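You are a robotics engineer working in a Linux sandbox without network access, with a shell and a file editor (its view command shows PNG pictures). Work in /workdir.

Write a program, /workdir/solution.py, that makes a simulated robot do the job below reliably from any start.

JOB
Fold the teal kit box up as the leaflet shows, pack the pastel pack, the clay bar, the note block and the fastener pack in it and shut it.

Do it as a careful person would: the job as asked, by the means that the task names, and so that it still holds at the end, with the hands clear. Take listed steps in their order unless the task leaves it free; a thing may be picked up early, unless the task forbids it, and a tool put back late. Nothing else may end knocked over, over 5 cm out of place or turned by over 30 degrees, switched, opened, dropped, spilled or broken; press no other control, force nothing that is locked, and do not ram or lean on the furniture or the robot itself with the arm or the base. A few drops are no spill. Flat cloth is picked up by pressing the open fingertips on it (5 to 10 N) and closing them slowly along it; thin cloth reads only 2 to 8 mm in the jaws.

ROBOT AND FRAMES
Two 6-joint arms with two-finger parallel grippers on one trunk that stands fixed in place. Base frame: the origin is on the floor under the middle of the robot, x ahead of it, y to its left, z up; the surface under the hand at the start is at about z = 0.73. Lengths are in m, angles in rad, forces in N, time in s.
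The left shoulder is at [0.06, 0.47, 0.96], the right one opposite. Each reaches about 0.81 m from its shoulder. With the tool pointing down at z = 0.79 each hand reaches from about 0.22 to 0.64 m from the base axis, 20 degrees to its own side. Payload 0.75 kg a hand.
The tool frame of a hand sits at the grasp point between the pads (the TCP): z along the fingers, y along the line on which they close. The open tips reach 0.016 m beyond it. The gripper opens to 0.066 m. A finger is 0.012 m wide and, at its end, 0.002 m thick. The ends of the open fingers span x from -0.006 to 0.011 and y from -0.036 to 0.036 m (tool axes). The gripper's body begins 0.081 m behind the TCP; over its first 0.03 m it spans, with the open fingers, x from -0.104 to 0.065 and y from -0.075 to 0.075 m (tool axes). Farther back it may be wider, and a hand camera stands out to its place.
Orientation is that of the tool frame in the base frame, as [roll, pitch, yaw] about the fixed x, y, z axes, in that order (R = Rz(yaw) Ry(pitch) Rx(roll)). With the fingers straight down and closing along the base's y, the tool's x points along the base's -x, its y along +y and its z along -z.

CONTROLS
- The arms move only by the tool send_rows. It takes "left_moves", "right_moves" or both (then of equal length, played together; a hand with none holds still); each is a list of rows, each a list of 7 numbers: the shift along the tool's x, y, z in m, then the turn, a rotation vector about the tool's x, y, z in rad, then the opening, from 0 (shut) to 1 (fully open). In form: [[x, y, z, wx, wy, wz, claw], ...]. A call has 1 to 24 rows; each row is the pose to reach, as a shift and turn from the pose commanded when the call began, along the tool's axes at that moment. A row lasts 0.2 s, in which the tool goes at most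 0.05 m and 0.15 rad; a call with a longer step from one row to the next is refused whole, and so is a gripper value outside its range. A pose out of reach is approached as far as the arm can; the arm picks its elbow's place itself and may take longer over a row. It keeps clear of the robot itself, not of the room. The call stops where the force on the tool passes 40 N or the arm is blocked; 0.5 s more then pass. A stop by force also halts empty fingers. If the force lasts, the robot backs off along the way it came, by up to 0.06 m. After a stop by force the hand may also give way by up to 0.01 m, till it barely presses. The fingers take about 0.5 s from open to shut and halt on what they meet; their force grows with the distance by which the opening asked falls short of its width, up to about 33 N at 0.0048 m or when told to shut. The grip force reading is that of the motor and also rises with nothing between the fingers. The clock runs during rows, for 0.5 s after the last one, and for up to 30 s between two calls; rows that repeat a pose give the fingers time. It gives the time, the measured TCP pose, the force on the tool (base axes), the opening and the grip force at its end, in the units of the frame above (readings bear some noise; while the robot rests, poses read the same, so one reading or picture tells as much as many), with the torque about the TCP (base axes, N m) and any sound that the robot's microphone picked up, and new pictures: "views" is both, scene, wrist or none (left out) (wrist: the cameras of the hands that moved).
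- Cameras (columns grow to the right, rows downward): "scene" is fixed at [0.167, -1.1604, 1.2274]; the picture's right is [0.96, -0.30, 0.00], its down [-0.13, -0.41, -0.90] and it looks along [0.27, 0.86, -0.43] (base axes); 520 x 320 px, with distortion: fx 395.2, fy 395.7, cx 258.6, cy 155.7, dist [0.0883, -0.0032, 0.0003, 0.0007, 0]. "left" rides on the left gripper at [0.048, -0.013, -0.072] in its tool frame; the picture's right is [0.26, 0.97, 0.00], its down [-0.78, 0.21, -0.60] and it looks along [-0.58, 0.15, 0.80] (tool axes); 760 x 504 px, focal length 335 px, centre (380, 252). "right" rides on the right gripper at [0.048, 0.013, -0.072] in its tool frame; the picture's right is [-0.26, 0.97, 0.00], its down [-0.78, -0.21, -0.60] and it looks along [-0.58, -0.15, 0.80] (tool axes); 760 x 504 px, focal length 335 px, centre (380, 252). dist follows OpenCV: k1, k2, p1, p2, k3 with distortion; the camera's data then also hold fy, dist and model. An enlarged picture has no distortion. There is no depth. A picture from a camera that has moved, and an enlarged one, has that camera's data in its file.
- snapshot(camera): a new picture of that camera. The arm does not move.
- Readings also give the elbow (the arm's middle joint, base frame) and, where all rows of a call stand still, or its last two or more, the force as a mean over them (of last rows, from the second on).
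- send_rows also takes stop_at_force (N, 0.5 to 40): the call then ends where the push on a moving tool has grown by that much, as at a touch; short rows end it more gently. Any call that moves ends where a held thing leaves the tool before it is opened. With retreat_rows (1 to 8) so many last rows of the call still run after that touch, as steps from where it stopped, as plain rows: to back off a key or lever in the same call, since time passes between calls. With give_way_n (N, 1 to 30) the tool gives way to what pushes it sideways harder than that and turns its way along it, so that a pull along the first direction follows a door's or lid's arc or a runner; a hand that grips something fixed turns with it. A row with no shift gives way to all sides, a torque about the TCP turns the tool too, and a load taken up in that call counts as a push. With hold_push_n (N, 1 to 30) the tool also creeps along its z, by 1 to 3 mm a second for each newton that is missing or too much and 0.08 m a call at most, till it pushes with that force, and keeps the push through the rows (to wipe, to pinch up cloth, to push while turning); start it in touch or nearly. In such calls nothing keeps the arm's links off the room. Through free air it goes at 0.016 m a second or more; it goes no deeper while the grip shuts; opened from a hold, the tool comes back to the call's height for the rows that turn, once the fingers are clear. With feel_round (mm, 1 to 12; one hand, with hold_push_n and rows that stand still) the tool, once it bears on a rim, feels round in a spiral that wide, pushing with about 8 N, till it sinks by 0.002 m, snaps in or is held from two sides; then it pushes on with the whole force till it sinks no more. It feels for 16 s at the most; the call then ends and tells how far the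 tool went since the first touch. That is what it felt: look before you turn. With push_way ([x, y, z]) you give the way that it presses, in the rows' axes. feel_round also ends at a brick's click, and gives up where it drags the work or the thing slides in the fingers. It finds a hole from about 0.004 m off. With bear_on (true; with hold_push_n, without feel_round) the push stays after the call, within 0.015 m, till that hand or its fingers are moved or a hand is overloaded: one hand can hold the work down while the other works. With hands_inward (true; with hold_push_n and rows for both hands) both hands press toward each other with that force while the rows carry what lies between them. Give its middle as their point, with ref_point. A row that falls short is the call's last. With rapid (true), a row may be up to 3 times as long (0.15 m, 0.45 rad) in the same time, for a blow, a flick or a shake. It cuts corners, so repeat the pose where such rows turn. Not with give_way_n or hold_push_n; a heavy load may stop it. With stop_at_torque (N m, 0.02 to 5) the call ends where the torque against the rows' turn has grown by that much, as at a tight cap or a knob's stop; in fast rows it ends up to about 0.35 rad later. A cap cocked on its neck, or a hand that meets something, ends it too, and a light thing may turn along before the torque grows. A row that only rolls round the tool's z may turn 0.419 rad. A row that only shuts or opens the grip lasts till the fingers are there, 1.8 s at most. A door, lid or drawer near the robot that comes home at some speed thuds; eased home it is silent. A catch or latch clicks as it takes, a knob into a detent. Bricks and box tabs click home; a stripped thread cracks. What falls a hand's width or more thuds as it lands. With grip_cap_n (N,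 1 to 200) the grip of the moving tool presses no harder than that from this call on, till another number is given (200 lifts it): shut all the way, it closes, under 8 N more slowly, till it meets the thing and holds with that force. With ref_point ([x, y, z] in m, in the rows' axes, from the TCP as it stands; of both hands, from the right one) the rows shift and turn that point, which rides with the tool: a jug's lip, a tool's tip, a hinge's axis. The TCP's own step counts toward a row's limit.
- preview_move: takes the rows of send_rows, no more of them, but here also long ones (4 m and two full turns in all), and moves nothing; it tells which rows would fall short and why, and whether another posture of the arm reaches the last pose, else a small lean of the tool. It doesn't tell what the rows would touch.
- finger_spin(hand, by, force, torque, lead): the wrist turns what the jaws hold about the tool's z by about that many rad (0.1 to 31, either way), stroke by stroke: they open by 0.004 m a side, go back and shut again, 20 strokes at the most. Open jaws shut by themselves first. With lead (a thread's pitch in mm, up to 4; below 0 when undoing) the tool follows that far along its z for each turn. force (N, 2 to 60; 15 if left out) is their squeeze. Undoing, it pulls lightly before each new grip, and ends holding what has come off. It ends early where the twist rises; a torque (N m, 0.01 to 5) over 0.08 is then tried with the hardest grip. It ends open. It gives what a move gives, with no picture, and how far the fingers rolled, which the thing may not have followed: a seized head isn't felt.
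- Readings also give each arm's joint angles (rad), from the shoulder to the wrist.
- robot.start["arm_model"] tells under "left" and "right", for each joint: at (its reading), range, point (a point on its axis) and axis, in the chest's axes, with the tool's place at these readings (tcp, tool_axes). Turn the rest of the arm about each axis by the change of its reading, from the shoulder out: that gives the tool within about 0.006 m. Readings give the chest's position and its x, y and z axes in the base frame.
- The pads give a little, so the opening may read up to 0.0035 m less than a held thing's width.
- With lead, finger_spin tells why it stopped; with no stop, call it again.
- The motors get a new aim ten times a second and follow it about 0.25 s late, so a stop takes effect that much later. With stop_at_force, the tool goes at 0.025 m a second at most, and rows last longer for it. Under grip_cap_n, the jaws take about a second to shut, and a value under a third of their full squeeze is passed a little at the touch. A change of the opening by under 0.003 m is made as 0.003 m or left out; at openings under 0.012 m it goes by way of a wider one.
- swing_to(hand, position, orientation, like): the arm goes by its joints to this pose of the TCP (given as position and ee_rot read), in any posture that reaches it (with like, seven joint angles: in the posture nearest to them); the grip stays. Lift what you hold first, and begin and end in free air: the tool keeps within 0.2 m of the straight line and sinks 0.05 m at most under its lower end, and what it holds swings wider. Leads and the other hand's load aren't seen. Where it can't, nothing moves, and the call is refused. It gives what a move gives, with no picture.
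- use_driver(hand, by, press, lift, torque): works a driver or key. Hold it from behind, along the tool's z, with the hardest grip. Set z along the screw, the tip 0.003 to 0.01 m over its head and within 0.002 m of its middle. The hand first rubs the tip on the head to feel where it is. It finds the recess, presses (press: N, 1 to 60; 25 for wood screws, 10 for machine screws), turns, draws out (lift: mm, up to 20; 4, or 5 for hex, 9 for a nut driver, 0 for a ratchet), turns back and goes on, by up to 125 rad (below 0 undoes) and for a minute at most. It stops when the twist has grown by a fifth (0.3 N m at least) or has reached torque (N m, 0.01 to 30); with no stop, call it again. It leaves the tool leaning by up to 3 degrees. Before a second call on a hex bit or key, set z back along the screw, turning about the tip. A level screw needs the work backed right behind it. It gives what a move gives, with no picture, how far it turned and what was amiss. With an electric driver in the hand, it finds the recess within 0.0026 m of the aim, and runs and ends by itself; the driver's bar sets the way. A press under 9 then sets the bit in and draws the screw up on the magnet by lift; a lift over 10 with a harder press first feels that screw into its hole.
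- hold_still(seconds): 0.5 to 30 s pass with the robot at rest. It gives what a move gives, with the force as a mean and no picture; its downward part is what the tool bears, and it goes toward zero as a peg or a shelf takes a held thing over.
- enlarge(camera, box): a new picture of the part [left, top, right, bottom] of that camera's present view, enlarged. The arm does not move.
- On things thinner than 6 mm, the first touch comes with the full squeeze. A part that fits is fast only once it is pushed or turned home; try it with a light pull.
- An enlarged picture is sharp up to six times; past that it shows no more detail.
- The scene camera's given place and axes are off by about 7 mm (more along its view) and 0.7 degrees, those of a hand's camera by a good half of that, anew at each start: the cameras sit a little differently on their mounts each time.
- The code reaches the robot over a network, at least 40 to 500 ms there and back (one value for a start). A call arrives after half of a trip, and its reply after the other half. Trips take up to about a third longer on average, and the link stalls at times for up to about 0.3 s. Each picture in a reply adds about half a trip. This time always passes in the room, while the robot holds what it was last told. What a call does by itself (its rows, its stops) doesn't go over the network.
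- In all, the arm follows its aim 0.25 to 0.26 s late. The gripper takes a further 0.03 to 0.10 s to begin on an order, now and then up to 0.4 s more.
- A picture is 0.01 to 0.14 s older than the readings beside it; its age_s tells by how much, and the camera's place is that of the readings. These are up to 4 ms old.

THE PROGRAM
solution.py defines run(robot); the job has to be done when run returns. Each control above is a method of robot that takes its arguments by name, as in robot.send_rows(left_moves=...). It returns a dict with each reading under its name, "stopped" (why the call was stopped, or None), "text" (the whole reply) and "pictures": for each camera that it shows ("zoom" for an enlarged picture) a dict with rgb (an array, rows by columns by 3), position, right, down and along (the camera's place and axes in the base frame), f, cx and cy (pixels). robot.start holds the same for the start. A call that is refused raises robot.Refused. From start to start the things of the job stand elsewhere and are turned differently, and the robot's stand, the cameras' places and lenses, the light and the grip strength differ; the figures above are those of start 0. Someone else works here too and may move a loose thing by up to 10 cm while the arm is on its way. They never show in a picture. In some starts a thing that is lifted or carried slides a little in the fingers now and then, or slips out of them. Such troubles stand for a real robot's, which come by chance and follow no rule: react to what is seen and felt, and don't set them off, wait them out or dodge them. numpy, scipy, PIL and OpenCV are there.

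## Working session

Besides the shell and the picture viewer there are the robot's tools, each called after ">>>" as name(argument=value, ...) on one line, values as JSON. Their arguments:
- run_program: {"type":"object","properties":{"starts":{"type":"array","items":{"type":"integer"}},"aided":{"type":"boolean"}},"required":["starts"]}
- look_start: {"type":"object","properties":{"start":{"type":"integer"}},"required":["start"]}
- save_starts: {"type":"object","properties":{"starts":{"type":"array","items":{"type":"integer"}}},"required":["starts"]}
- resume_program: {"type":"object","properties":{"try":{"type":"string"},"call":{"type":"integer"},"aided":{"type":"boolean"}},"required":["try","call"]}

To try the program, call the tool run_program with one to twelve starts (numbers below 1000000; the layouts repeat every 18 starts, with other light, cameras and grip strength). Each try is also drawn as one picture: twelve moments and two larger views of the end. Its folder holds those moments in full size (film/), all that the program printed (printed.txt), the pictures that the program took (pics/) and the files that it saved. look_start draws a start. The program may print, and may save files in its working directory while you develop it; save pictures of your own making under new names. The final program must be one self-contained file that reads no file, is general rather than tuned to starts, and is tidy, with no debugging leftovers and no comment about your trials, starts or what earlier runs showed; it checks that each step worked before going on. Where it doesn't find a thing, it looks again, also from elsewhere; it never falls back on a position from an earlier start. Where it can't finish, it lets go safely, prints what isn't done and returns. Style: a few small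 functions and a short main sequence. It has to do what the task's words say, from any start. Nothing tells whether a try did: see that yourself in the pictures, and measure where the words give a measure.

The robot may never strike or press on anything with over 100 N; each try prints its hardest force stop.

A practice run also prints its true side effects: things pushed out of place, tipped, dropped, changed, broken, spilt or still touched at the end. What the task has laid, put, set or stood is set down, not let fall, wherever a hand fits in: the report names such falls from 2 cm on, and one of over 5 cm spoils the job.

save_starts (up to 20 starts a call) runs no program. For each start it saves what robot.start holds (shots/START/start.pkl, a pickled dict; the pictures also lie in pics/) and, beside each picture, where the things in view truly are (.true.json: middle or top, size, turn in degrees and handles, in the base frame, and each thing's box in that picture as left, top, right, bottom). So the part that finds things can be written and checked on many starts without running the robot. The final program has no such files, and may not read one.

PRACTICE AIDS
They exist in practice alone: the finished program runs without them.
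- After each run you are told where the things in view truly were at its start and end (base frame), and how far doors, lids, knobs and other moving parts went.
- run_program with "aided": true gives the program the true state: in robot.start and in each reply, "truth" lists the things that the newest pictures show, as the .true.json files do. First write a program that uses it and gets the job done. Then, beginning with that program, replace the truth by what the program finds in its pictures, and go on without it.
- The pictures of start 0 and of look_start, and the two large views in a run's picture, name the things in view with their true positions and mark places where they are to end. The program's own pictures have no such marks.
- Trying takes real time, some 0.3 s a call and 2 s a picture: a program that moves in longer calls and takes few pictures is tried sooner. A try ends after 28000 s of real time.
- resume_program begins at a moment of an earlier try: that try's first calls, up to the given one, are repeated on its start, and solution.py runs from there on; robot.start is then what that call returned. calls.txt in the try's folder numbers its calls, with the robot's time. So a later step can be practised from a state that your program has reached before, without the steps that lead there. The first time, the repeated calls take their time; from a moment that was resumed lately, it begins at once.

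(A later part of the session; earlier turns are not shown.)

```bash
cd /workdir && wc -l src/*.py && cat build.sh dev/full.py dev/debug.py && cat src/10_core.py src/20_box.py
```

```text
  316 src/10_core.py
  107 src/20_box.py
  185 src/30_vision.py
   60 src/40_survey.py
  110 src/45_track.py
   71 src/47_goods.py
  182 src/50_moves.py
  304 src/55_fold.py
  107 src/60_pack.py
   80 src/70_main.py
 1522 total
#!/bin/bash
# usage: build.sh experiment.py [checkpoint.pkl|-] [UPTO]
cd /workdir; cat src/*.py dev/debug.py > solution.py
if [ -n "$2" -a "$2" != "-" ]; then echo "CK='$(base64 -w0 $2)'" >> solution.py; fi
if [ -n "$3" ]; then echo "UPTO=$3" >> solution.py; fi
cat $1 >> solution.py; python3 -m py_compile solution.py
def run(robot):
    t0=time.time(); k=0
    if 'CK' in globals(): hands,st=restore(robot); box,k=st['box'],st['k']; ECHO[0]=True
    else: hands=Hands(Spy(robot))
    try:
        if 'CK' not in globals(): box=begin(hands); rep(hands,box,'begin'); checkpoint('0',hands,box=box,k=0)
        while k<globals().get('UPTO',len(STEPS)):
            DEBUG('==',k,STEPS[k].words); box=carry_out(hands,box,STEPS[k]); k+=1; checkpoint(str(k),hands,box=box,k=k)
        zoom(hands,box,(0,0,30),110)
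    except (Failed,robot.Refused) as error:
        withdraw(hands); DEBUG('STOPPED',k,error); print('STOPPED',k,STEPS[k].words,str(error)[:100])
    print('steps',k,'failed tries',open('log.txt').read().count('FAILED'),'real s',round(time.time()-t0))


# ---- development only
import pickle, base64, time, re, zlib
np.set_printoptions(precision=1,suppress=True,linewidth=200)
ECHO=[False]; OFFLINE=False
def DEBUG(*a):
    s=' '.join(str(round(float(x),1) if isinstance(x,(float,np.floating)) else x) for x in a)
    if ECHO[0]: print(s)
    if not OFFLINE: open('log.txt','a').write(s+'\n')
class Spy:
    def __init__(s,robot,n=0):
        s._r=robot; s.start=robot.start; s.Refused=robot.Refused; s.n=n; s.truth={}; s.last=robot.start; s._note(robot.start)
    def _note(s,r):
        for t in r.get('truth') or []: s.truth[t['name'].replace('teal kit box ','')]=dict(t,n=s.n)
        for l in r['text'].split('\n'):
            if not re.match(r'(clock|left_|right_|chest|left joints|right joints|stops so far|every row|taken)',l) and l.strip() and 'times; it has' not in l: DEBUG('   !',s.n,re.sub('approached as far as the arm can|the arm would ','',l)[:130])
    def __getattr__(s,k):
        def f(**kw):
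            r=getattr(s._r,k)(**kw); s.n+=1; s._note(r)
            if 'clock' in r: s.last=r
            return r
        return f
def short(n): return ''.join(w[0] for w in n.split()).upper() if n not in('lid','lid flap','front wall','back wall','wall top','inner wall') else n.split()[-1] if n in('lid flap','wall top') else n.split()[0]
SEEN={}; LOUD=[True]
def rep(H,box,tag,cam=None):
    S=H.robot
    if cam and LOUD[0]: S.snapshot(camera=cam)
    t=S.truth.get('teal kit box'); o=f"[{S.n}] {tag}: "
    o+=' '.join(f"{short(k)}={v['now']:.0f}"+('?' if v['n']<S.n-4 else '') for k,v in sorted(S.truth.items()) if 'now' in v and abs(v["now"]-SEEN.get(k,0))>1.5)
    SEEN.update({k:v["now"] for k,v in S.truth.items() if "now" in v and abs(v["now"]-SEEN.get(k,0))>1.5})
    if t: o+=' box(%.0f %.0f %.0f y%.0f t%.0f)'%(*(np.array(t['centre'])*1000-box.origin),t['yaw']+90-box.yaw,t['tilt'])
    for a in (H.left,H.right):
        p=a.tip(a.q)[0]; e=box.R.T@(p-a.tip(a.goal)[0]); p=box.local(p)
        if p[2]<140: o+=' |%s %.0f %.0f %.0f e %.0f %.0f %.0f F %.0f %.0f %.0f w%.1f g%.0f'%(a.name[0],*p,*e,*(box.R.T@a.force),a.width,getattr(a,'grip',0))
    DEBUG(o)
def REP(H,box,tag,cam=None): rep(H,box,tag,cam)
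def checkpoint(name,H,**st):
    r=H.robot
    open(f'ck_{name}.pkl','wb').write(zlib.compress(pickle.dumps((r.n,H.left.__dict__,H.right.__dict__,H.bare_table,{k:(v.__dict__ if isinstance(v,Box) else v) for k,v in st.items()}))))
    DEBUG('checkpoint',name,'at call',r.n)
def restore(robot):
    n,l,r,bare,st=pickle.loads(zlib.decompress(base64.b64decode(CK))); H=Hands(Spy(robot,n)); H.left.__dict__.update(l); H.right.__dict__.update(r); H.bare_table=bare
    b=Box(0,0,0); b.__dict__.update(st['box']); st['box']=b
    return H,st
def zoom(H,box,p=(0,0,20),half=110):
    if not hasattr(H,'_sc'): H._sc=H.robot.snapshot(camera='scene')['pictures']['scene']
    c=H._sc
    q=((box.origin+box.R@vec(*p))/1000-c['position'])@np.array([c['right'],c['down'],c['along']]).T
    x,y=q[:2]/q[2]*c['f']+(c['cx'],c['cy']); w=half/1000/q[2]*c['f']
    H.robot.enlarge(camera='scene',box=[int(max(0,x-w*1.6)),int(max(0,y-w)),int(min(520,x+w*1.6)),int(min(320,y+w))])
FITS=[0,0]
def overlay(v,box):
    im=np.ascontiguousarray(v.rgb.astype(np.uint8)); cam=v.camera()
    for c in box.solids():
        if ((c-cam.t)@cam.R[:,2]).min()>5: cv2.polylines(im,[np.round((project(cam,(c[len(c)//2:]+c[:len(c)//2])/2)-.5)*8).astype(np.int32)],True,(255,60,60),1,cv2.LINE_AA,shift=3)
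    return im
def pname(k): return k if isinstance(k,str) else short(('left ' if k[1]>0 else 'right ')+k[0].replace('wing','lid wing'))
def DEBUG_FIT(views,box,loose,found,r):
    FITS[0]+=1; n=FITS[0]
    DEBUG(f'  fit{n}: {found.x:.1f} {found.y:.1f} {found.yaw:.1f}',' '.join(f'{pname(k)}={a:.0f}' for k,a in found.folds.items() if k in loose or abs(a-box.fold(k))>2),f'n={(np.abs(r)<1).sum()}/{len(r)}')
    if OFFLINE: return
    cv2.imwrite(f'fit{n:02d}.jpg',np.hstack([overlay(v,found) for v in views])[...,::-1])
    pickle.dump(([(cv2.imencode('.jpg',v.rgb.round().astype(np.uint8),[1,97,cv2.IMWRITE_JPEG_SAMPLING_FACTOR,cv2.IMWRITE_JPEG_SAMPLING_FACTOR_444])[1],tuple(v.camera())) for v in views],box.__dict__,loose),open(f'fit{n:02d}.pkl','wb'))
def DEBUG_MOVED(n):
    if n>3: DEBUG('  appeared',n)
def DEBUG_SPOT(view,good,hull,x,y,yaw,z,excess):
    FITS[1]+=1; DEBUG(f'  spot{FITS[1]}',view.arm.name,good.name,x,y,yaw,z,excess)
    if not OFFLINE: cv2.imwrite(f'spot{FITS[1]:02d}.jpg',cv2.polylines(view.rgb.astype(np.uint8),[hull],True,(255,0,0))[...,::-1])
def DEBUG_LOG(H,r): pass
"""Folds the kit box, packs the four goods and shuts it. Lengths are in mm, fold angles in degrees."""
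from collections import namedtuple
from functools import partial

import cv2
import numpy as np
from scipy.spatial.transform import Rotation


class Failed(Exception):
    """A step could not be finished."""


class Stopped(Failed):
    """The robot ended a move early."""


# ---------------------------------------------------------------- geometry

def vec(*v):
    return np.array(v, float)


def unit(v):
    return np.asarray(v, float) / np.linalg.norm(v)


def rotv(v):
    return cv2.Rodrigues(np.asarray(v, float))[0]


def logr(R):
    return Rotation.from_matrix(R).as_rotvec()


def turn(axis, rad):
    c, s = np.cos(rad), np.sin(rad)
    return np.array(([[1, 0, 0], [0, c, -s], [0, s, c]], [[c, 0, s], [0, 1, 0], [-s, 0, c]],
                     [[c, -s, 0], [s, c, 0], [0, 0, 1]])[axis])


def Rx(deg):
    return turn(0, np.radians(deg))


def Ry(deg):
    return turn(1, np.radians(deg))


def Rz(deg):
    return turn(2, np.radians(deg))


def cos(deg):
    return np.cos(np.radians(deg))


def sin(deg):
    return np.sin(np.radians(deg))


def heading(deg):
    return vec(cos(deg), sin(deg), 0)


def gauss_newton(residual, x, sigma, mean, scale, steps=5):
    """Robust least squares with a Gaussian prior; gives the estimate, its covariance and the residuals."""
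    x = np.array(x, float)
    for _ in range(steps):
        r = residual(x)
        J = np.array([(residual(x + e * 0.02) - r) / 0.02 for e in np.eye(len(x))]).T
        w = 0.25 / (1 + (r / scale) ** 2) / max(1, scale)
        H = J.T @ (J * w[:, None]) + np.diag(sigma ** -2.0)
        x = x - np.linalg.solve(H, J.T @ (w * r) + (x - mean) / sigma ** 2)
    return x, np.linalg.inv(H), residual(x)


# ---------------------------------------------------------------- arms

# The point between the fingertips' ends, the tool's axes, the opening and the force to bear with (N).
Pose = namedtuple("Pose", "p R gap push", defaults=(np.zeros(3),))
OPEN, FULL_GRIP = 66.0, 200
TIP = vec(3.4, 0, 15.8)                  # the fingertips' end, from the TCP
DOWN = np.diag([-1.0, 1.0, -1.0])
LINKS = np.array([(0, 0, 0), (60, 0, 300), (200, 0, 0), (100, 0, 0), (100, 0, 0), (99.8, 0, 0)])
FLANGE = np.array([[0, 0, 1.0], [0, 1, 0], [-1, 0, 0]])
LOW = vec(-3.0, -1.75, 0.3, -2.9, -1.75, -2.9)
HIGH = vec(3.0, 1.2, 3.05, 2.9, 2.15, 2.9)
STIFFNESS = vec(70, 215, 185, 75, 110, 30)


def axes(toward, lean, camera):
    """Tool axes: the wrist leans by `lean` to the heading `toward`, the camera's side faces the heading `camera`."""
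    return Rz(toward) @ Ry(lean) @ Rz(camera - toward - 180) @ DOWN


def shifted(pose, shift):
    return pose._replace(p=pose.p + shift, push=np.zeros(3))


def raised(pose, height):
    return shifted(pose, vec(0, 0, height))


def backed(pose, distance):
    return shifted(pose, -distance * pose.R[:, 2])


class Arm:
    """Kinematics of one arm. Joint values are those of the motors; `offset` turns them into true angles."""

    def __init__(self, name, reading):
        self.name, self.side = name, 1 if name == "left" else -1
        self.shoulder = vec(60, 470 * self.side, 960)
        self.offset, self.mount, self.white = np.zeros(6), np.zeros(6), np.ones(3)
        self.read(reading)
        self.gap = self.width
        self.adopt_reading()
        self.sent = self.tcp(self.q + 0.87 * self.friction(self.q)[1])

    def read(self, reading):
        self.reading = (1000 * vec(*reading[self.name + "_position"]),
                        Rotation.from_euler("xyz", reading[self.name + "_ee_rot"]).as_matrix())
        q = vec(*reading[self.name + "_joint angles"])[[0, 1, 3, 4, 5, 6]]
        q *= (-self.side, 1, 1, -self.side, 1, -self.side)
        self.q = self.refine(self.reading[0] + self.reading[1] @ TIP, self.reading[1], q)
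        self.width = 1000 * reading[self.name + "_gripper_width"]
        self.force, self.grip = vec(*reading[self.name + "_ft_force"]), reading[self.name + "_gripper_force"]

    def adopt_reading(self):
        """Takes the measured pose for the commanded one, as the robot does after a stop."""
        self.sent, self.goal = self.reading, self.q.copy()
        self.lean, self.trim, self.push = np.zeros(6), np.zeros(6), np.zeros(3)

    def chain(self, q):
        p, R, points, axes = self.shoulder, np.eye(3), [], []
        for axis, angle, link in zip((2, 1, 1, 0, 1, 0), q - vec(0, 0, np.pi / 2, 0, 0, 0), LINKS):
            points.append(p)
            axes.append(R[:, axis])
            R = R @ turn(axis, angle)
            p = p + R @ link
        R = R @ FLANGE
        return p + R @ TIP, R, np.array(points), np.array(axes)

    def refine(self, p, R, q):
        for _ in range(12):
            p0, R0, points, axes = self.chain(q)
            e = np.r_[(p - p0) / 300, logr(R @ R0.T)]
            if np.abs(e).max() < 1e-5:
                break
            J = np.vstack([np.cross(axes, p0 - points).T / 300, axes.T])
            d = np.linalg.solve(J.T @ J + 1e-4 * np.eye(6), J.T @ e)
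            q = q + d * min(1, 0.3 / np.abs(d).max())
        return q

    def tip(self, q):
        """True pose of the fingertips at these motor angles."""
        return self.chain(q + self.offset / 1000)[:2]

    @property
    def pose(self):
        return Pose(*self.tip(self.goal), self.gap, self.push)

    def solve(self, p, R, near=None):
        """Motor angles for a true pose, or None out of reach. `near` picks the wrist's posture."""
        w = p - R @ (TIP + vec(0, 0, 199.8)) - self.shoulder
        upper, span = np.hypot(60, 300), np.linalg.norm(w)
        if span > upper + 299:
            return None
        rise = np.arcsin(w[2] / span) + np.arccos((upper ** 2 + span ** 2 - 300 ** 2) / (2 * upper * span))
        pitch = np.pi - np.arccos((upper ** 2 + 300 ** 2 - span ** 2) / (600 * upper)) - rise
        waist, shoulder = np.arctan2(w[1], w[0]), np.arctan2(300, 60) - rise
        M = (turn(2, waist) @ turn(1, pitch)).T @ R @ FLANGE.T
        options = [vec(waist, shoulder, pitch + np.pi / 2 - shoulder, np.arctan2(s * M[1, 0], -s * M[2, 0]),
                       s * np.arccos(np.clip(M[0, 0], -1, 1)), np.arctan2(s * M[0, 1], s * M[0, 2]))
                   - self.offset / 1000 for s in (1, -1)]
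        q = options[0] if near is None else min(options, key=lambda o: abs(o[3] - near[3]))
        return q if (q > LOW).all() and (q < HIGH).all() else None

    def reaches(self, pose):
        """Whether the pose is within reach with the elbow still bent."""
        q = self.solve(pose.p, pose.R)
        return q is not None and q[2] > 0.62

    def first_reached(self, poses):
        """The first of the poses that is within reach, else the last."""
        return next(filter(self.reaches, poses), poses[-1])

    def friction(self, q):
        """Half width of the band in which each joint comes to rest, and the lead that makes up for its sag."""
        tip, _, points, axes = self.chain(q)
        weight = sum(share * np.cross(axes, p - points)[:, 2] * (np.arange(6) <= last) for share, p, last in
                     ((0.5, points[2], 1), (0.35, points[4], 2), (0.15, tip, 4))) / 1000
        return ((vec(4.8, 4, 5, 2.7, 2.5, 6) + 24 * np.abs(weight)) / 1000, vec(0, 60, 62, 320, 140, 0) * weight / 1000)

    def command(self, q):
        """Makes q the goal; gives the TCP pose to command so that the tip gets there and bears with `push`."""
        step = q - self.goal
        self.lean = np.clip(self.lean + step / 0.0015, -1, 1)
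        self.trim *= np.exp(-np.abs(step[:3]).sum() / 0.6)
        self.goal = q
        band, sag = self.friction(q)
        tip, _, points, axes = self.chain(q)
        strain = np.cross(axes, tip - points) @ self.push / 1000 / STIFFNESS
        return self.tcp(q + self.lean * band + sag + strain + self.trim)

    def tcp(self, q):
        p, R = self.chain(q)[:2]
        return p - R @ TIP, R


class Hands:
    """Moves the two arms along paths given in the base frame."""

    def __init__(self, robot):
        self.robot = robot
        self.left, self.right = Arm("left", robot.start), Arm("right", robot.start)
        self.clicks, self.bare_table = 0, None

    def play(self, paths, **options):
        """paths: arm -> list of (motor angles, opening, push), a row each."""
        rows = []
        for i in range(max(map(len, paths.values()))):
            steps = {}
            for arm, path in paths.items():
                q, arm.gap, arm.push = path[min(i, len(path) - 1)]
                (p0, R0), (p, R) = rows[-1][arm][:2] if rows else arm.sent, arm.command(q)
                steps[arm] = (p0, R0, p - p0, logr(R0.T @ R))
            count = 1 + int(max(max(np.linalg.norm(d) / 48, np.linalg.norm(w) / 0.145) for _, _, d, w in steps.values()))
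            rows += [{arm: (p + f * d, R @ rotv(f * w), arm.gap) for arm, (p, R, d, w) in steps.items()}
                     for f in np.arange(1, count + 1) / count]
        for first in range(0, len(rows), 24):
            self.send(rows[first:first + 24], options)

    def send(self, rows, options):
        moves = {}
        for arm in rows[0]:
            (p0, R0), arm.sent = arm.sent, rows[-1][arm][:2]
            moves[arm.name + "_moves"] = np.array([[*(R0.T @ (p - p0) / 1000), *logr(R0.T @ R), np.clip(gap / OPEN, 0, 1)]
                                                   for p, R, gap in (row[arm] for row in rows)]).tolist()
        reply = self.robot.send_rows(**moves, **options)
        self.clicks += reply["text"].count("click")
        for arm in (self.left, self.right):
            arm.read(reply)
        DEBUG_LOG(self, reply)
        short = [arm for arm in (self.left, self.right) if reply["stopped"] or arm.name + " hand out of reach" in reply["text"]]
        for arm in short:
            if arm in rows[0]:
                arm.adopt_reading()
            else:
                arm.sent = arm.reading
        for arm in short:
            if arm not in rows[0] and arm.push.any():
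                self.stay(arm)
        if short:
            raise Stopped(reply["stopped"] or f"the {short[0].name} hand fell short")

    @staticmethod
    def straight(arm, poses, speed):
        """Rows along straight lines through the poses, at `speed` mm a row."""
        q, path = arm.goal, []
        here = arm.pose
        for pose in poses:
            w = logr(here.R.T @ pose.R)
            count = int(np.ceil(max(np.linalg.norm(pose.p - here.p) / speed, np.linalg.norm(w) / min(0.125, speed / 70), 0.1)))
            for f in np.arange(1, count + 1) / count:
                q = arm.solve(here.p + f * (pose.p - here.p), here.R @ rotv(f * w), q)
                if q is None:
                    raise Failed(f"the {arm.name} hand cannot reach {np.round(pose.p)}")
                path.append((q, here.gap + f * (pose.gap - here.gap), here.push + f * (pose.push - here.push)))
            here = pose
        return path

    @staticmethod
    def by_joints(arm, pose):
        """Rows that take the joints evenly to a pose."""
        q = arm.solve(pose.p, pose.R)
        if q is None:
            raise Failed(f"the {arm.name} hand cannot reach {np.round(pose.p)}")
        fine = [arm.goal + f * (q - arm.goal) for f in np.linspace(0, 1, 13)]
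        tips = [arm.tip(a) for a in fine]
        most = max(max(np.linalg.norm(b[0] - a[0]) / 32, np.linalg.norm(logr(a[1].T @ b[1])) / 0.11)
                   for a, b in zip(tips, tips[1:]))
        count = int(12 * most) + 1
        return [(arm.goal + (q - arm.goal) * (i + 1) / count, pose.gap, pose.push) for i in range(count)]

    def line(self, arm, *poses, speed=20, **options):
        self.play({arm: self.straight(arm, poses, speed)}, **options)

    def insist(self, arm, *poses, speed=20):
        """Works through the poses; after a stop it goes on from the nearest of them."""
        for _ in range(3):
            try:
                return self.line(arm, *poses, speed=speed)
            except Stopped:
                poses = poses[int(np.argmin([np.linalg.norm(pose.p - arm.pose.p) for pose in poses])):]
        raise Failed(f"the {arm.name} hand is blocked")

    def swing(self, arm, pose):
        self.play({arm: self.by_joints(arm, pose)})

    def stay(self, arm, gap=None, rows=2, **options):
        self.play({arm: [(arm.goal, arm.gap if gap is None else gap, arm.push)] * rows}, **options)

    def settle(self, arm, within=1.2):
        """Corrects what friction has left between the goal and the reading, unless the hand is held back."""
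        for _ in range(3):
            error = arm.goal - arm.q
            if not within < np.linalg.norm(arm.tip(arm.goal)[0] - arm.tip(arm.q)[0]) < 14:
                break
            band = arm.friction(arm.goal)[0]
            wrong = np.abs(error) > vec(0.7, 0.7, 1, 3, 2, 5) / 1000
            lean = np.where(wrong, np.sign(error), arm.lean)
            arm.trim += np.where(lean == arm.lean, error * wrong, -0.25 * lean * band)
            arm.lean = lean
            self.stay(arm)


# ---------------------------------------------------------------- the box

TABLE, CARD = 730.0, 3.0


def _across(half):
    return half + [(u, -v) for u, v in half[::-1]]


def _panels():
    """name: (parent, a point of the crease, its axis, outline) on the flat blank; x runs to the lid, y to the left."""
    panels = {
        "floor": (None, None, None, _across([(-66.5, 81.5), (66.5, 81.5)])),
        "front": ("floor", (-66.5, 0), (0, 1), _across([(-109.6, 83), (-66.5, 83)])),
        "top": ("front", (-109.6, 0), (0, 1), _across([(-116.3, 78.5), (-109.6, 78.5)])),
        "inner": ("top", (-116.3, 0), (0, 1), _across([(-157, 76.7), (-116.3, 78.5)])),
        "back": ("floor", (66.5, 0), (0, -1), _across([(66.5, 83), (109.6, 83)])),
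        "lid": ("back", (109.6, 0), (0, -1), _across([(109.6, 78), (232.3, 78)])),
        "flap": ("lid", (232.3, 0), (0, -1), _across([(232.3, 72.7), (266.6, 61)])),
    }
    for s in (1, -1):
        for name, parent, point, axis, outline in (
            ("side", "floor", (0, 81.5), (s, 0), [(-64.5, 81.5), (-64.5, 124.6), (63.2, 124.6), (63.2, 81.5)]),
            ("front ear", ("side", s), (-63.2, 0), (0, 1),
             [(-117.4, 83.6), (-117.4, 112.6), (-98.5, 122.4), (-63.2, 122.4), (-63.2, 83.6)]),
            ("back ear", ("side", s), (63.2, 0), (0, -1), [(63.2, 85), (63.2, 122.7), (93, 122.7), (112, 113), (112, 85)]),
            ("wing", "lid", (0, 77.1), (s, 0),
             [(114.7, 77.1), (117, 86.5), (125.7, 96.3), (138, 104.8), (154, 112.7), (211.8, 112.7), (225.7, 77.1)]),
        ):
            panels[name, s] = (parent, (point[0], point[1] * s), axis, [(u, v * s) for u, v in outline])
    return panels


def _rim_samples():
    """Points along every panel's outline: panel number, place and direction on the blank."""
    rows = []
    for k, (_, _, _, outline) in enumerate(PANELS.values()):
        for a, b in zip(np.array(outline, float), np.roll(outline, -1, 0)):
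            length = np.linalg.norm(b - a)
            count = int((length - 3) / 4 + 0.5)
            rows += [[k, *(a + (b - a) * (1.5 + (i + 0.5) / count * (length - 3)) / length), *unit(b - a)]
                     for i in range(count)]
    return np.array(rows)


PANELS = _panels()
RIM = _rim_samples()


class Place:
    """Where a thing stands: the middle of its underside, and how it is turned."""

    def __init__(self, x, y, yaw, z):
        self.x, self.y, self.yaw, self.z = x, y, yaw, z
        self.origin, self.R = vec(x, y, z), Rz(yaw)

    def pose(self, p, R, gap, push=(0, 0, 0)):
        """A pose of the fingertips, from the thing's frame into the base frame."""
        return Pose(self.origin + self.R @ np.asarray(p, float), self.R @ R, gap, self.R @ np.asarray(push, float))

    def local(self, p):
        return (p - self.origin) @ self.R


class Box(Place):
    """Where the box's floor lies and how far each crease is folded."""

    def __init__(self, x, y, yaw, z=TABLE, folds=None):
        super().__init__(x, y, yaw, z)
        self.folds = dict(folds or {})

    def fold(self, name):
        return self.folds.get(name, 0)

    def folded(self, folds):
        return Box(self.x, self.y, self.yaw, self.z, {**self.folds, **folds})

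    def moved(self, x, y, yaw):
        return Box(x, y, yaw, self.z, self.folds)

    def point(self, name, u, v, w=0):
        """A point of the blank (w from its middle plane, up) on that panel, in the box's frame."""
        R, t = self.frames()[name]
        return self.local(t + R @ vec(u, v, w))

    def frames(self):
        """name -> (R, t), which take a point of the flat blank's middle plane into the base frame."""
        frames = {"floor": (self.R, self.origin + vec(0, 0, CARD / 2))}
        for name, (parent, point, axis, _) in PANELS.items():
            if parent:
                R, c = rotv(np.radians(self.fold(name)) * vec(*axis, 0)), vec(*point, 0)
                Rp, tp = frames[parent]
                frames[name] = (Rp @ R, tp + Rp @ (c - R @ c))
        return frames

    def place(self, panel, points):
        """Points of the blank, each on the panel of the given number, in the base frame."""
        frames = self.frames()
        R, t = (np.array([frames[name][i] for name in PANELS]) for i in (0, 1))
        return np.einsum("nij,nj->ni", R[panel], points) + t[panel]

    def solids(self):
        """The corners of each panel's two faces."""
        return [np.array([(u, v, z) for z in (-CARD / 2, CARD / 2) for u, v in PANELS[name][3]]) @ R.T + t
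                for name, (R, t) in self.frames().items()]
```

```bash
cd /workdir && cat src/30_vision.py src/40_survey.py src/45_track.py
```

```text
# ---------------------------------------------------------------- pictures

Camera = namedtuple("Camera", "t R f centre")
MOUNTS = {s: (vec(48.3, -12.8 * s, -72.4), Rotation.from_matrix(
    [[0.256 * s, -0.7756, -0.577], [0.9667, 0.2055 * s, 0.1526 * s], [0, -0.5969, 0.8023]]).as_matrix()) for s in (1, -1)}


def project(cam, points):
    q = (points - cam.t) @ cam.R
    return q[..., :2] / np.maximum(q[..., 2:], 1e-3) * cam.f + cam.centre


def onto_level(cam, pixels, z):
    rays = np.c_[(pixels - cam.centre) / cam.f, np.ones(len(pixels))] @ cam.R.T
    return cam.t + rays * ((z - cam.t[2]) / np.minimum(rays[:, 2:], -1e-3))


def sample(image, pixels, how=cv2.INTER_LINEAR):
    q = (pixels - 0.5).astype(np.float32).reshape(len(pixels), -1, 2)
    return cv2.remap(image, q[..., 0], q[..., 1], how)


def draw(cam, shape, solids):
    """The mask that these convex solids cover."""
    mask = np.zeros(shape[:2], np.uint8)
    for corners in solids:
        depth = (corners - cam.t) @ cam.R[:, 2] - 10
        near, far = depth < 0, depth >= 0
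        if far.any():
            f = (depth[far, None] / (depth[far, None] - depth[None, near]))[..., None]
            cut = corners[far, None] * (1 - f) + corners[None, near] * f
            pixels = project(cam, np.vstack([corners[far], cut.reshape(-1, 3)]))
            cv2.fillConvexPoly(mask, cv2.convexHull(np.round((pixels - 0.5) * 8).astype(np.int32)), 1, shift=3)
    return mask


def tealness(rgb):
    cold = (rgb[..., 1] + rgb[..., 2]) / 2
    return (cold - rgb[..., 0]) / (cold + rgb[..., 0] + 8)


class View:
    """One picture of a hand's camera, with the arm's readings at that moment."""

    def __init__(self, hands, arm):
        picture = hands.robot.snapshot(camera=arm.name)["pictures"][arm.name]
        self.arm, self.q, self.width = arm, arm.q, arm.width
        self.rgb = cv2.GaussianBlur(picture["rgb"].astype(np.float32), (0, 0), 0.8)
        self.f, self.centre = picture["f"], vec(picture["cx"], picture["cy"])

    def mounted(self, mount):
        """The camera in the frame of the TCP."""
        t, R = MOUNTS[self.arm.side]
        return Camera(t + mount[:3], rotv(mount[3:] / 1000) @ R, self.f, self.centre)

    def camera(self, offset=None, mount=None):
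        cam = self.mounted(self.arm.mount if mount is None else mount)
        p, R = self.arm.chain(self.q + (self.arm.offset if offset is None else offset) / 1000)[:2]
        return cam._replace(t=p + R @ (cam.t - TIP), R=R @ cam.R)


def nudged(cam, x):
    return cam._replace(t=cam.t + x[:3], R=rotv(x[3:6] / 1000) @ cam.R)


def steepest(level, allowed, reach):
    """For profiles sampled every half pixel from -reach-5 to reach+5: where the best allowed rise is, or nan."""
    i = np.arange(10, level.shape[1] - 10)
    at = i / 2 - reach - 5
    before, rise, after = (level[:, i + d + 1] - level[:, i + d - 1] for d in (-1, 0, 1))
    score = np.where(allowed(i) & (rise >= before) & (rise >= after), rise / (level[:, i + 6] + 1), 0)
    best = (np.arange(len(level)), (score * np.exp(-0.5 * (at / reach) ** 2)).argmax(1))
    fine = 0.25 * (before - after)[best] / np.minimum((before - 2 * rise + after)[best], -1e-6)
    return np.where(score[best] > 0.05, at[best[1]] + fine, np.nan)


def profiles(image, pixels, normals, reach):
    return sample(image, pixels[:, None] + normals[:, None] * np.arange(-reach - 5, reach + 5.1, 0.5)[:, None])


def across(cam, points, directions):
    """Pixels of the points, and unit normals there to lines in these directions."""
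    pixels = project(cam, points)
    d = project(cam, points + 0.1 * directions) - pixels
    return pixels, d[:, ::-1] * (1, -1) / (np.linalg.norm(d, axis=1)[:, None] + 1e-9)


def finger_edges(width):
    """Points, directions and sides of the fingers' outline as the hand's camera sees it, in the frame of the TCP."""
    rows = []
    for s in (1, -1):
        y = width / 2 + 0.14
        rows += [(8.27 + 0.206 * d, s * (y + 2.3 + 0.425 * d), 15.6 - d, 0.206, 0.425 * s, -1, s) for d in np.linspace(2, 26, 14)]
        rows += [(x, s * y, 15.6, 1, 0, 0, s) for x in np.linspace(0, 6.8, 8)]
        rows += [(-1.5 - 0.347 * d, s * (y + 0.094 * d), 15.6 - d, -0.347, 0.094 * s, -1, s) for d in np.linspace(2, 50, 18)]
    rows = np.array(rows)
    return rows[:, :3], rows[:, 3:6], rows[:, 6]


def match_fingers(views, mount, reach):
    """Finds the open fingers' outline in the mean of the views; gives the residuals as a function of the mount."""
    view, bright = views[0], np.mean([v.rgb.max(2) for v in views], 0)
    points, directions, side = finger_edges(view.width)
    cam = view.mounted(mount)
    pixels, normals = across(cam, points, directions)
    inside = project(cam, np.c_[side * 0 + 4, side * (view.width / 2 + 2), side * 0])
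    normals *= np.sign(np.sum((pixels - inside) * normals, 1))[:, None]
    level = profiles(bright, pixels, normals, reach)
    shift = steepest(level, lambda i: level[:, i + 5] > 1.5 * level[:, i - 5] + 8, reach)
    ok = np.isfinite(shift)
    target = np.sum(pixels * normals, 1)[ok] + shift[ok]
    return lambda m: np.sum(project(view.mounted(m), points[ok]) * normals[ok], 1) - target


def outline(cam, shape, box):
    """The box's outer edge in a picture: panel numbers, points on the blank and outward normals in the picture."""
    panel, flat = RIM[:, 0].astype(int), np.c_[RIM[:, 1:3], np.zeros(len(RIM))]
    middle = box.place(panel, flat)
    pixels, normals = across(cam, middle, box.place(panel, flat + np.c_[RIM[:, 3:], flat[:, 2]]) - middle)
    upper = np.sign(np.sum((project(cam, box.place(panel, flat + (0, 0, 1))) - pixels) * normals, 1))
    mask, found = draw(cam, shape, box.solids()), []
    for s in (1, -1):
        points = np.c_[flat[:, :2], s * upper * CARD / 2]
        pixels = project(cam, box.place(panel, points))
        covered = sample(mask, pixels[:, None] + s * normals[:, None] * vec(-2, 2, 4, 6)[:, None], cv2.INTER_NEAREST)
        ok = ((covered == (1, 0, 0, 0)).all(1) & ((middle - cam.t) @ cam.R[:, 2] > 25)
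              & (pixels > 8).all(1) & (pixels < vec(shape[1], shape[0]) - 8).all(1))
        found.append((panel[ok], points[ok], s * normals[ok]))
    return [np.concatenate(part) for part in zip(*found)]


def match_box(view, cam, box, reach):
    """Finds the edge between teal card and lighter ground; gives the residuals as a function of camera and box."""
    panel, points, normals = outline(cam, view.rgb.shape, box)
    if not len(panel):
        return lambda c, b: np.zeros(0)
    pixels = project(cam, box.place(panel, points))
    colours = profiles(view.rgb, pixels, normals, reach)
    red, teal = colours[..., 0], tealness(colours)
    shift = steepest(red, lambda i: ((np.maximum(teal[:, i - 6], teal[:, i - 10]) > 0.17) & (teal[:, i + 6] < 0.12)
                                     & (red[:, i + 4] > 1.6 * red[:, i - 4]) & (red[:, i + 6] > 45)), reach)
    ok = np.isfinite(shift)
    target = np.sum(pixels * normals, 1)[ok] + shift[ok]
    return lambda c, b: np.sum(project(c, b.place(panel[ok], points[ok])) * normals[ok], 1) - target


def register(view, box):
    """Matches one view of the flat blank, with the camera's pose free; None if it does not fit."""
    start, x, box = view.camera(), np.zeros(6), search([view], box, {})
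    for reach in (40, 30, 20, 12, 6, 3):
        match = match_box(view, nudged(start, x), box, reach)
        x, _, r = gauss_newton(lambda y: match(nudged(start, y), box), x, vec(12, 12, 8, 50, 50, 50), 0, reach / 4, 4)
    return match if (np.abs(r) < 1).sum() > max(50, 0.6 * len(r)) else None


def calibrate(hands, views, box):
    """Fits joint offsets, camera mounts and the blank's place to the views; gives the blank."""
    arms = (hands.left, hands.right)
    fingers = {}
    for arm in arms:
        own = [v for v in views if v.arm is arm]
        for reach in (25, 14, 8, 4, 3):
            fingers[arm] = match_fingers(own, arm.mount, reach)
            arm.mount = gauss_newton(fingers[arm], arm.mount, vec(3, 3, 3, 5, 5, 5), 0, reach / 4)[0]
    matches = [(v, m) for v in views if (m := register(v, box))]
    if min(sum(v.arm is arm for v, _ in matches) for arm in arms) < 3:
        raise Failed("the blank is not seen well enough")

    def residual(x):
        part = {arm: x[4 + 12 * i:16 + 12 * i] for i, arm in enumerate(arms)}
        return np.concatenate([m(v.camera(*np.split(part[v.arm], 2)), Box(*x[:4])) for v, m in matches]
                              + [3 * fingers[arm](part[arm][6:]) for arm in arms])

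    mean = np.r_[box.x, box.y, box.yaw, box.z, np.zeros(24)]
    sigma = np.r_[20, 20, 5, 3, np.tile([15, 10, 10, 40, 40, 40, 3, 3, 3, 5, 5, 5], 2)]
    x = mean + np.r_[np.zeros(10), hands.left.mount, np.zeros(6), hands.right.mount]
    for scale in (20, 4, 1.5):
        x, _, r = gauss_newton(residual, x, sigma, mean, scale, 2)
    if np.mean(np.abs(r) < 2) < 0.7:
        raise Failed("the views of the blank do not agree")
    hands.left.offset, hands.left.mount, hands.right.offset, hands.right.mount = np.split(x[4:], 4)
    DEBUG("calibrated", len(matches), len(views), np.median(np.abs(r)), x.round(1))
    return Box(*x[:4])


# ---------------------------------------------------------------- finding the blank

def looking_at(point, R, distance):
    """The pose with these axes from which the camera sees the point past the open fingers."""
    return Pose(point - R @ (unit((-0.3, 0, 0.95)) * distance + vec(48, 0, -72) - TIP), R, OPEN)


def park(hands, arm):
    """Takes a hand out of the other's way; the left one then overlooks the goods."""
    pose = Pose(vec(340, 310, 1030), axes(0, 0, 90), OPEN) if arm.side > 0 else Pose(vec(290, -370, 1040), DOWN, OPEN)
    if np.linalg.norm(arm.pose.p - pose.p) > 1:
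        hands.swing(arm, pose)


def view_at(hands, arm, pose):
    hands.swing(arm, pose)
    hands.stay(arm)
    return View(hands, arm)


def find_blank(hands):
    """Where the flat blank roughly lies."""
    guesses = [Box(x, y, yaw) for x in range(230, 500, 50) for y in range(-320, 30, 50) for yaw in (-30, 0, 30)]
    for x, y in ((390, -150), (390, -40), (360, -270), (480, -150)):
        view = view_at(hands, hands.right, looking_at(vec(x, y, TABLE), DOWN, 410))
        maps = card_maps([view])
        box = search([view], max(guesses, key=partial(overlap, maps)), {})
        if overlap(maps, box) > 0.5 * overlap([(cam, card * 0 + 1) for cam, card in maps], box) > 200:
            return box
    raise Failed("the blank is not found")


def table_colour(views):
    """The colour cast of a camera, taken from the grey table."""
    grid = np.mgrid[200:600:8, -250:300:8, TABLE:TABLE + 1].reshape(3, -1).T
    colours = np.vstack([sample(v.rgb, project(v.camera(), grid))[:, 0] for v in views])
    colours = colours[(colours.min(1) > 45) & (tealness(colours) < 0.12)]
    return np.median(colours / colours.mean(1, keepdims=True), 0)


def survey(hands):
    """Finds the blank, takes views of it from many postures of both arms, and calibrates on them."""
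    looks = {hands.right: ((0, 15, 180, 290), (-90, 20, 120, 250), (-90, 25, -110, 230), (180, 10, -150, 200),
                           (90, 15, 170, 220), (-150, 30, 150, 230), (0, 25, -140, 260)),
             hands.left: ((90, 25, 180, 290), (60, 35, 110, 250), (110, 35, -150, 230), (130, 35, 150, 210),
                          (90, 45, 90, 230), (45, 35, 170, 250), (100, 30, 60, 280))}
    park(hands, hands.left)
    box, views = find_blank(hands), []
    middle = vec(np.clip(box.x + 30, 350, 380), np.clip(box.y, -200, -100), TABLE)
    for arm in looks:
        own = []
        for toward, lean, camera, distance in looks[arm]:
            poses = (looking_at(middle + (0, d * arm.side, 0), axes(toward, lean, camera), distance) for d in range(0, 200, 20))
            own += [view_at(hands, arm, pose) for pose in list(filter(arm.reaches, poses))[:1]]
        arm.white = table_colour(own)
        views += own
        park(hands, arm)
    return calibrate(hands, views, box)


# ---------------------------------------------------------------- following the box

def card_and_ground(rgb):
    """Masks of teal card and of light ground; what is dark is neither."""
    card = (tealness(rgb) > 0.2) & (np.abs(rgb[..., 1] - rgb[..., 2]) < 0.25 * rgb.max(2))
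    return card, ~card & (rgb.max(2) > 70)


def card_maps(views):
    """For each view, at a quarter of its size: the camera, and a map that is +1 on card and -1 on ground."""
    maps = []
    for view in views:
        cam = view.camera()
        card, ground = card_and_ground(cv2.resize(view.rgb, None, fx=0.25, fy=0.25, interpolation=cv2.INTER_AREA))
        maps.append((cam._replace(f=cam.f / 4, centre=cam.centre / 4), card.astype(float) - ground))
    return maps


def overlap(maps, box):
    solids = box.solids()
    return sum(np.sum(draw(cam, card.shape, solids) * card) for cam, card in maps)


def search(views, box, loose, steps=(32, 16, 8, 4, 2)):
    """Coarse place of the box and angles of the loose creases (name: range), by the area that it covers."""
    maps = card_maps(views)
    for step in steps:
        while step:
            moved = [box.moved(box.x + x, box.y + y, box.yaw + turned / 2)
                     for x, y, turned in step * np.vstack([np.zeros(3), np.eye(3), -np.eye(3)])]
            best = int(np.argmax([overlap(maps, b) for b in moved]))
            box = moved[best]
            if best == 0:
                break
        for name, (low, high) in loose.items() if step in (0, 2, 8) else ():
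            now = box.fold(name)
            box = max((box.folded({name: a}) for a in [now, *np.arange(low, high + 1, 6)]),
                      key=lambda b: overlap(maps, b) - 0.15 * abs(b.fold(name) - now))
    return box


def fit_edges(views, box, loose):
    """Fits the box's place and its creases to the views' edges; gives the box and the edge points' residuals."""
    names = [name for name in PANELS if name in loose or box.fold(name)]
    cams = [v.camera() for v in views]

    def unpack(x):
        return (Box(x[0], x[1], x[2], box.z, dict(zip(names, x[3:]))),
                [nudged(cam, y) for cam, y in zip(cams, x[3 + len(names):].reshape(-1, 6))])

    x = mean = np.r_[box.x, box.y, box.yaw, [box.fold(name) for name in names], np.zeros(6 * len(views))]
    sigma = np.r_[10, 10, 5, [12 if name in loose else 3 for name in names], np.tile([0.5] * 3 + [2] * 3, len(views))]
    for reach in (12, 6, 3):
        guess, seen_from = unpack(x)
        matches = [match_box(v, cam, guess, reach) for v, cam in zip(views, seen_from)]

        def residual(y):
            b, c = unpack(y)
            return np.concatenate([match(cam, b) for match, cam in zip(matches, c)])

        x, _, r = gauss_newton(residual, x, sigma, mean, reach / 4, 2)
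    return unpack(x)[0], r


def fit(views, box, loose):
    """The best fit from the guesses that the box is as expected, is folded otherwise or has moved; and whether it is good."""
    guesses = (box, search(views, box, loose, (0, 4, 2)), search(views, box, loose))
    found, r = max((fit_edges(views, guess, loose) for guess in guesses), key=lambda result: np.sum(np.abs(result[1]) < 1))
    DEBUG_FIT(views, box, loose, found, r)
    return found, np.sum(np.abs(r) < 1) > max(60, 0.6 * len(r))


def view_from(hands, arm, point, toward, slant=35, distance=300):
    """A view of the point from this heading, `slant` off the vertical."""
    camera = point + Rz(toward) @ Ry(slant) @ vec(0, 0, distance)
    camera[2] = max(camera[2], TABLE + 245)
    poses = [Pose(camera - R @ (MOUNTS[arm.side][0] - TIP), R, OPEN)
             for R in (axes(toward, slant - less, toward) for less in (26, 34, 42, 50))]
    return view_at(hands, arm, arm.first_reached(poses))


def scene_masks(hands):
    rgb = hands.robot.snapshot(camera="scene")["pictures"]["scene"]["rgb"]
    return card_and_ground(cv2.GaussianBlur(rgb.astype(np.float32), (0, 0), 1))


def observe(hands, box, loose):
    """Looks at the box with the right hand, again from elsewhere if need be, and gives it as it stands now."""
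    park(hands, hands.left)
    for headings in ((-130, 155), (170, -115), (140, -150)):
        centre = vec(60, 0, 60) if box.fold("back") + box.fold("lid") > 25 else vec(60 * ("back" in loose), 0, 0)
        found, good = fit([view_from(hands, hands.right, box.origin + box.R @ centre, h) for h in headings], box, loose)
        if good and np.linalg.norm(found.origin - box.origin) < 40:
            hands.bare_table = cv2.erode(scene_masks(hands)[1].astype(np.uint8), np.ones((5, 5))) > 0
            return found
        if good or np.linalg.norm(found.origin - box.origin) < 120:
            box = box.moved(found.x, found.y, found.yaw)
    raise Failed("the box is not seen well enough")


def check_unmoved(hands):
    """Before the first touch after a look: has card appeared where the scene camera saw none?"""
    bare, hands.bare_table = hands.bare_table, None
    if bare is not None:
        appeared = np.sum(scene_masks(hands)[0] & bare)
        DEBUG_MOVED(appeared)
        if appeared > 25:
            raise Failed("the box has been moved")
```

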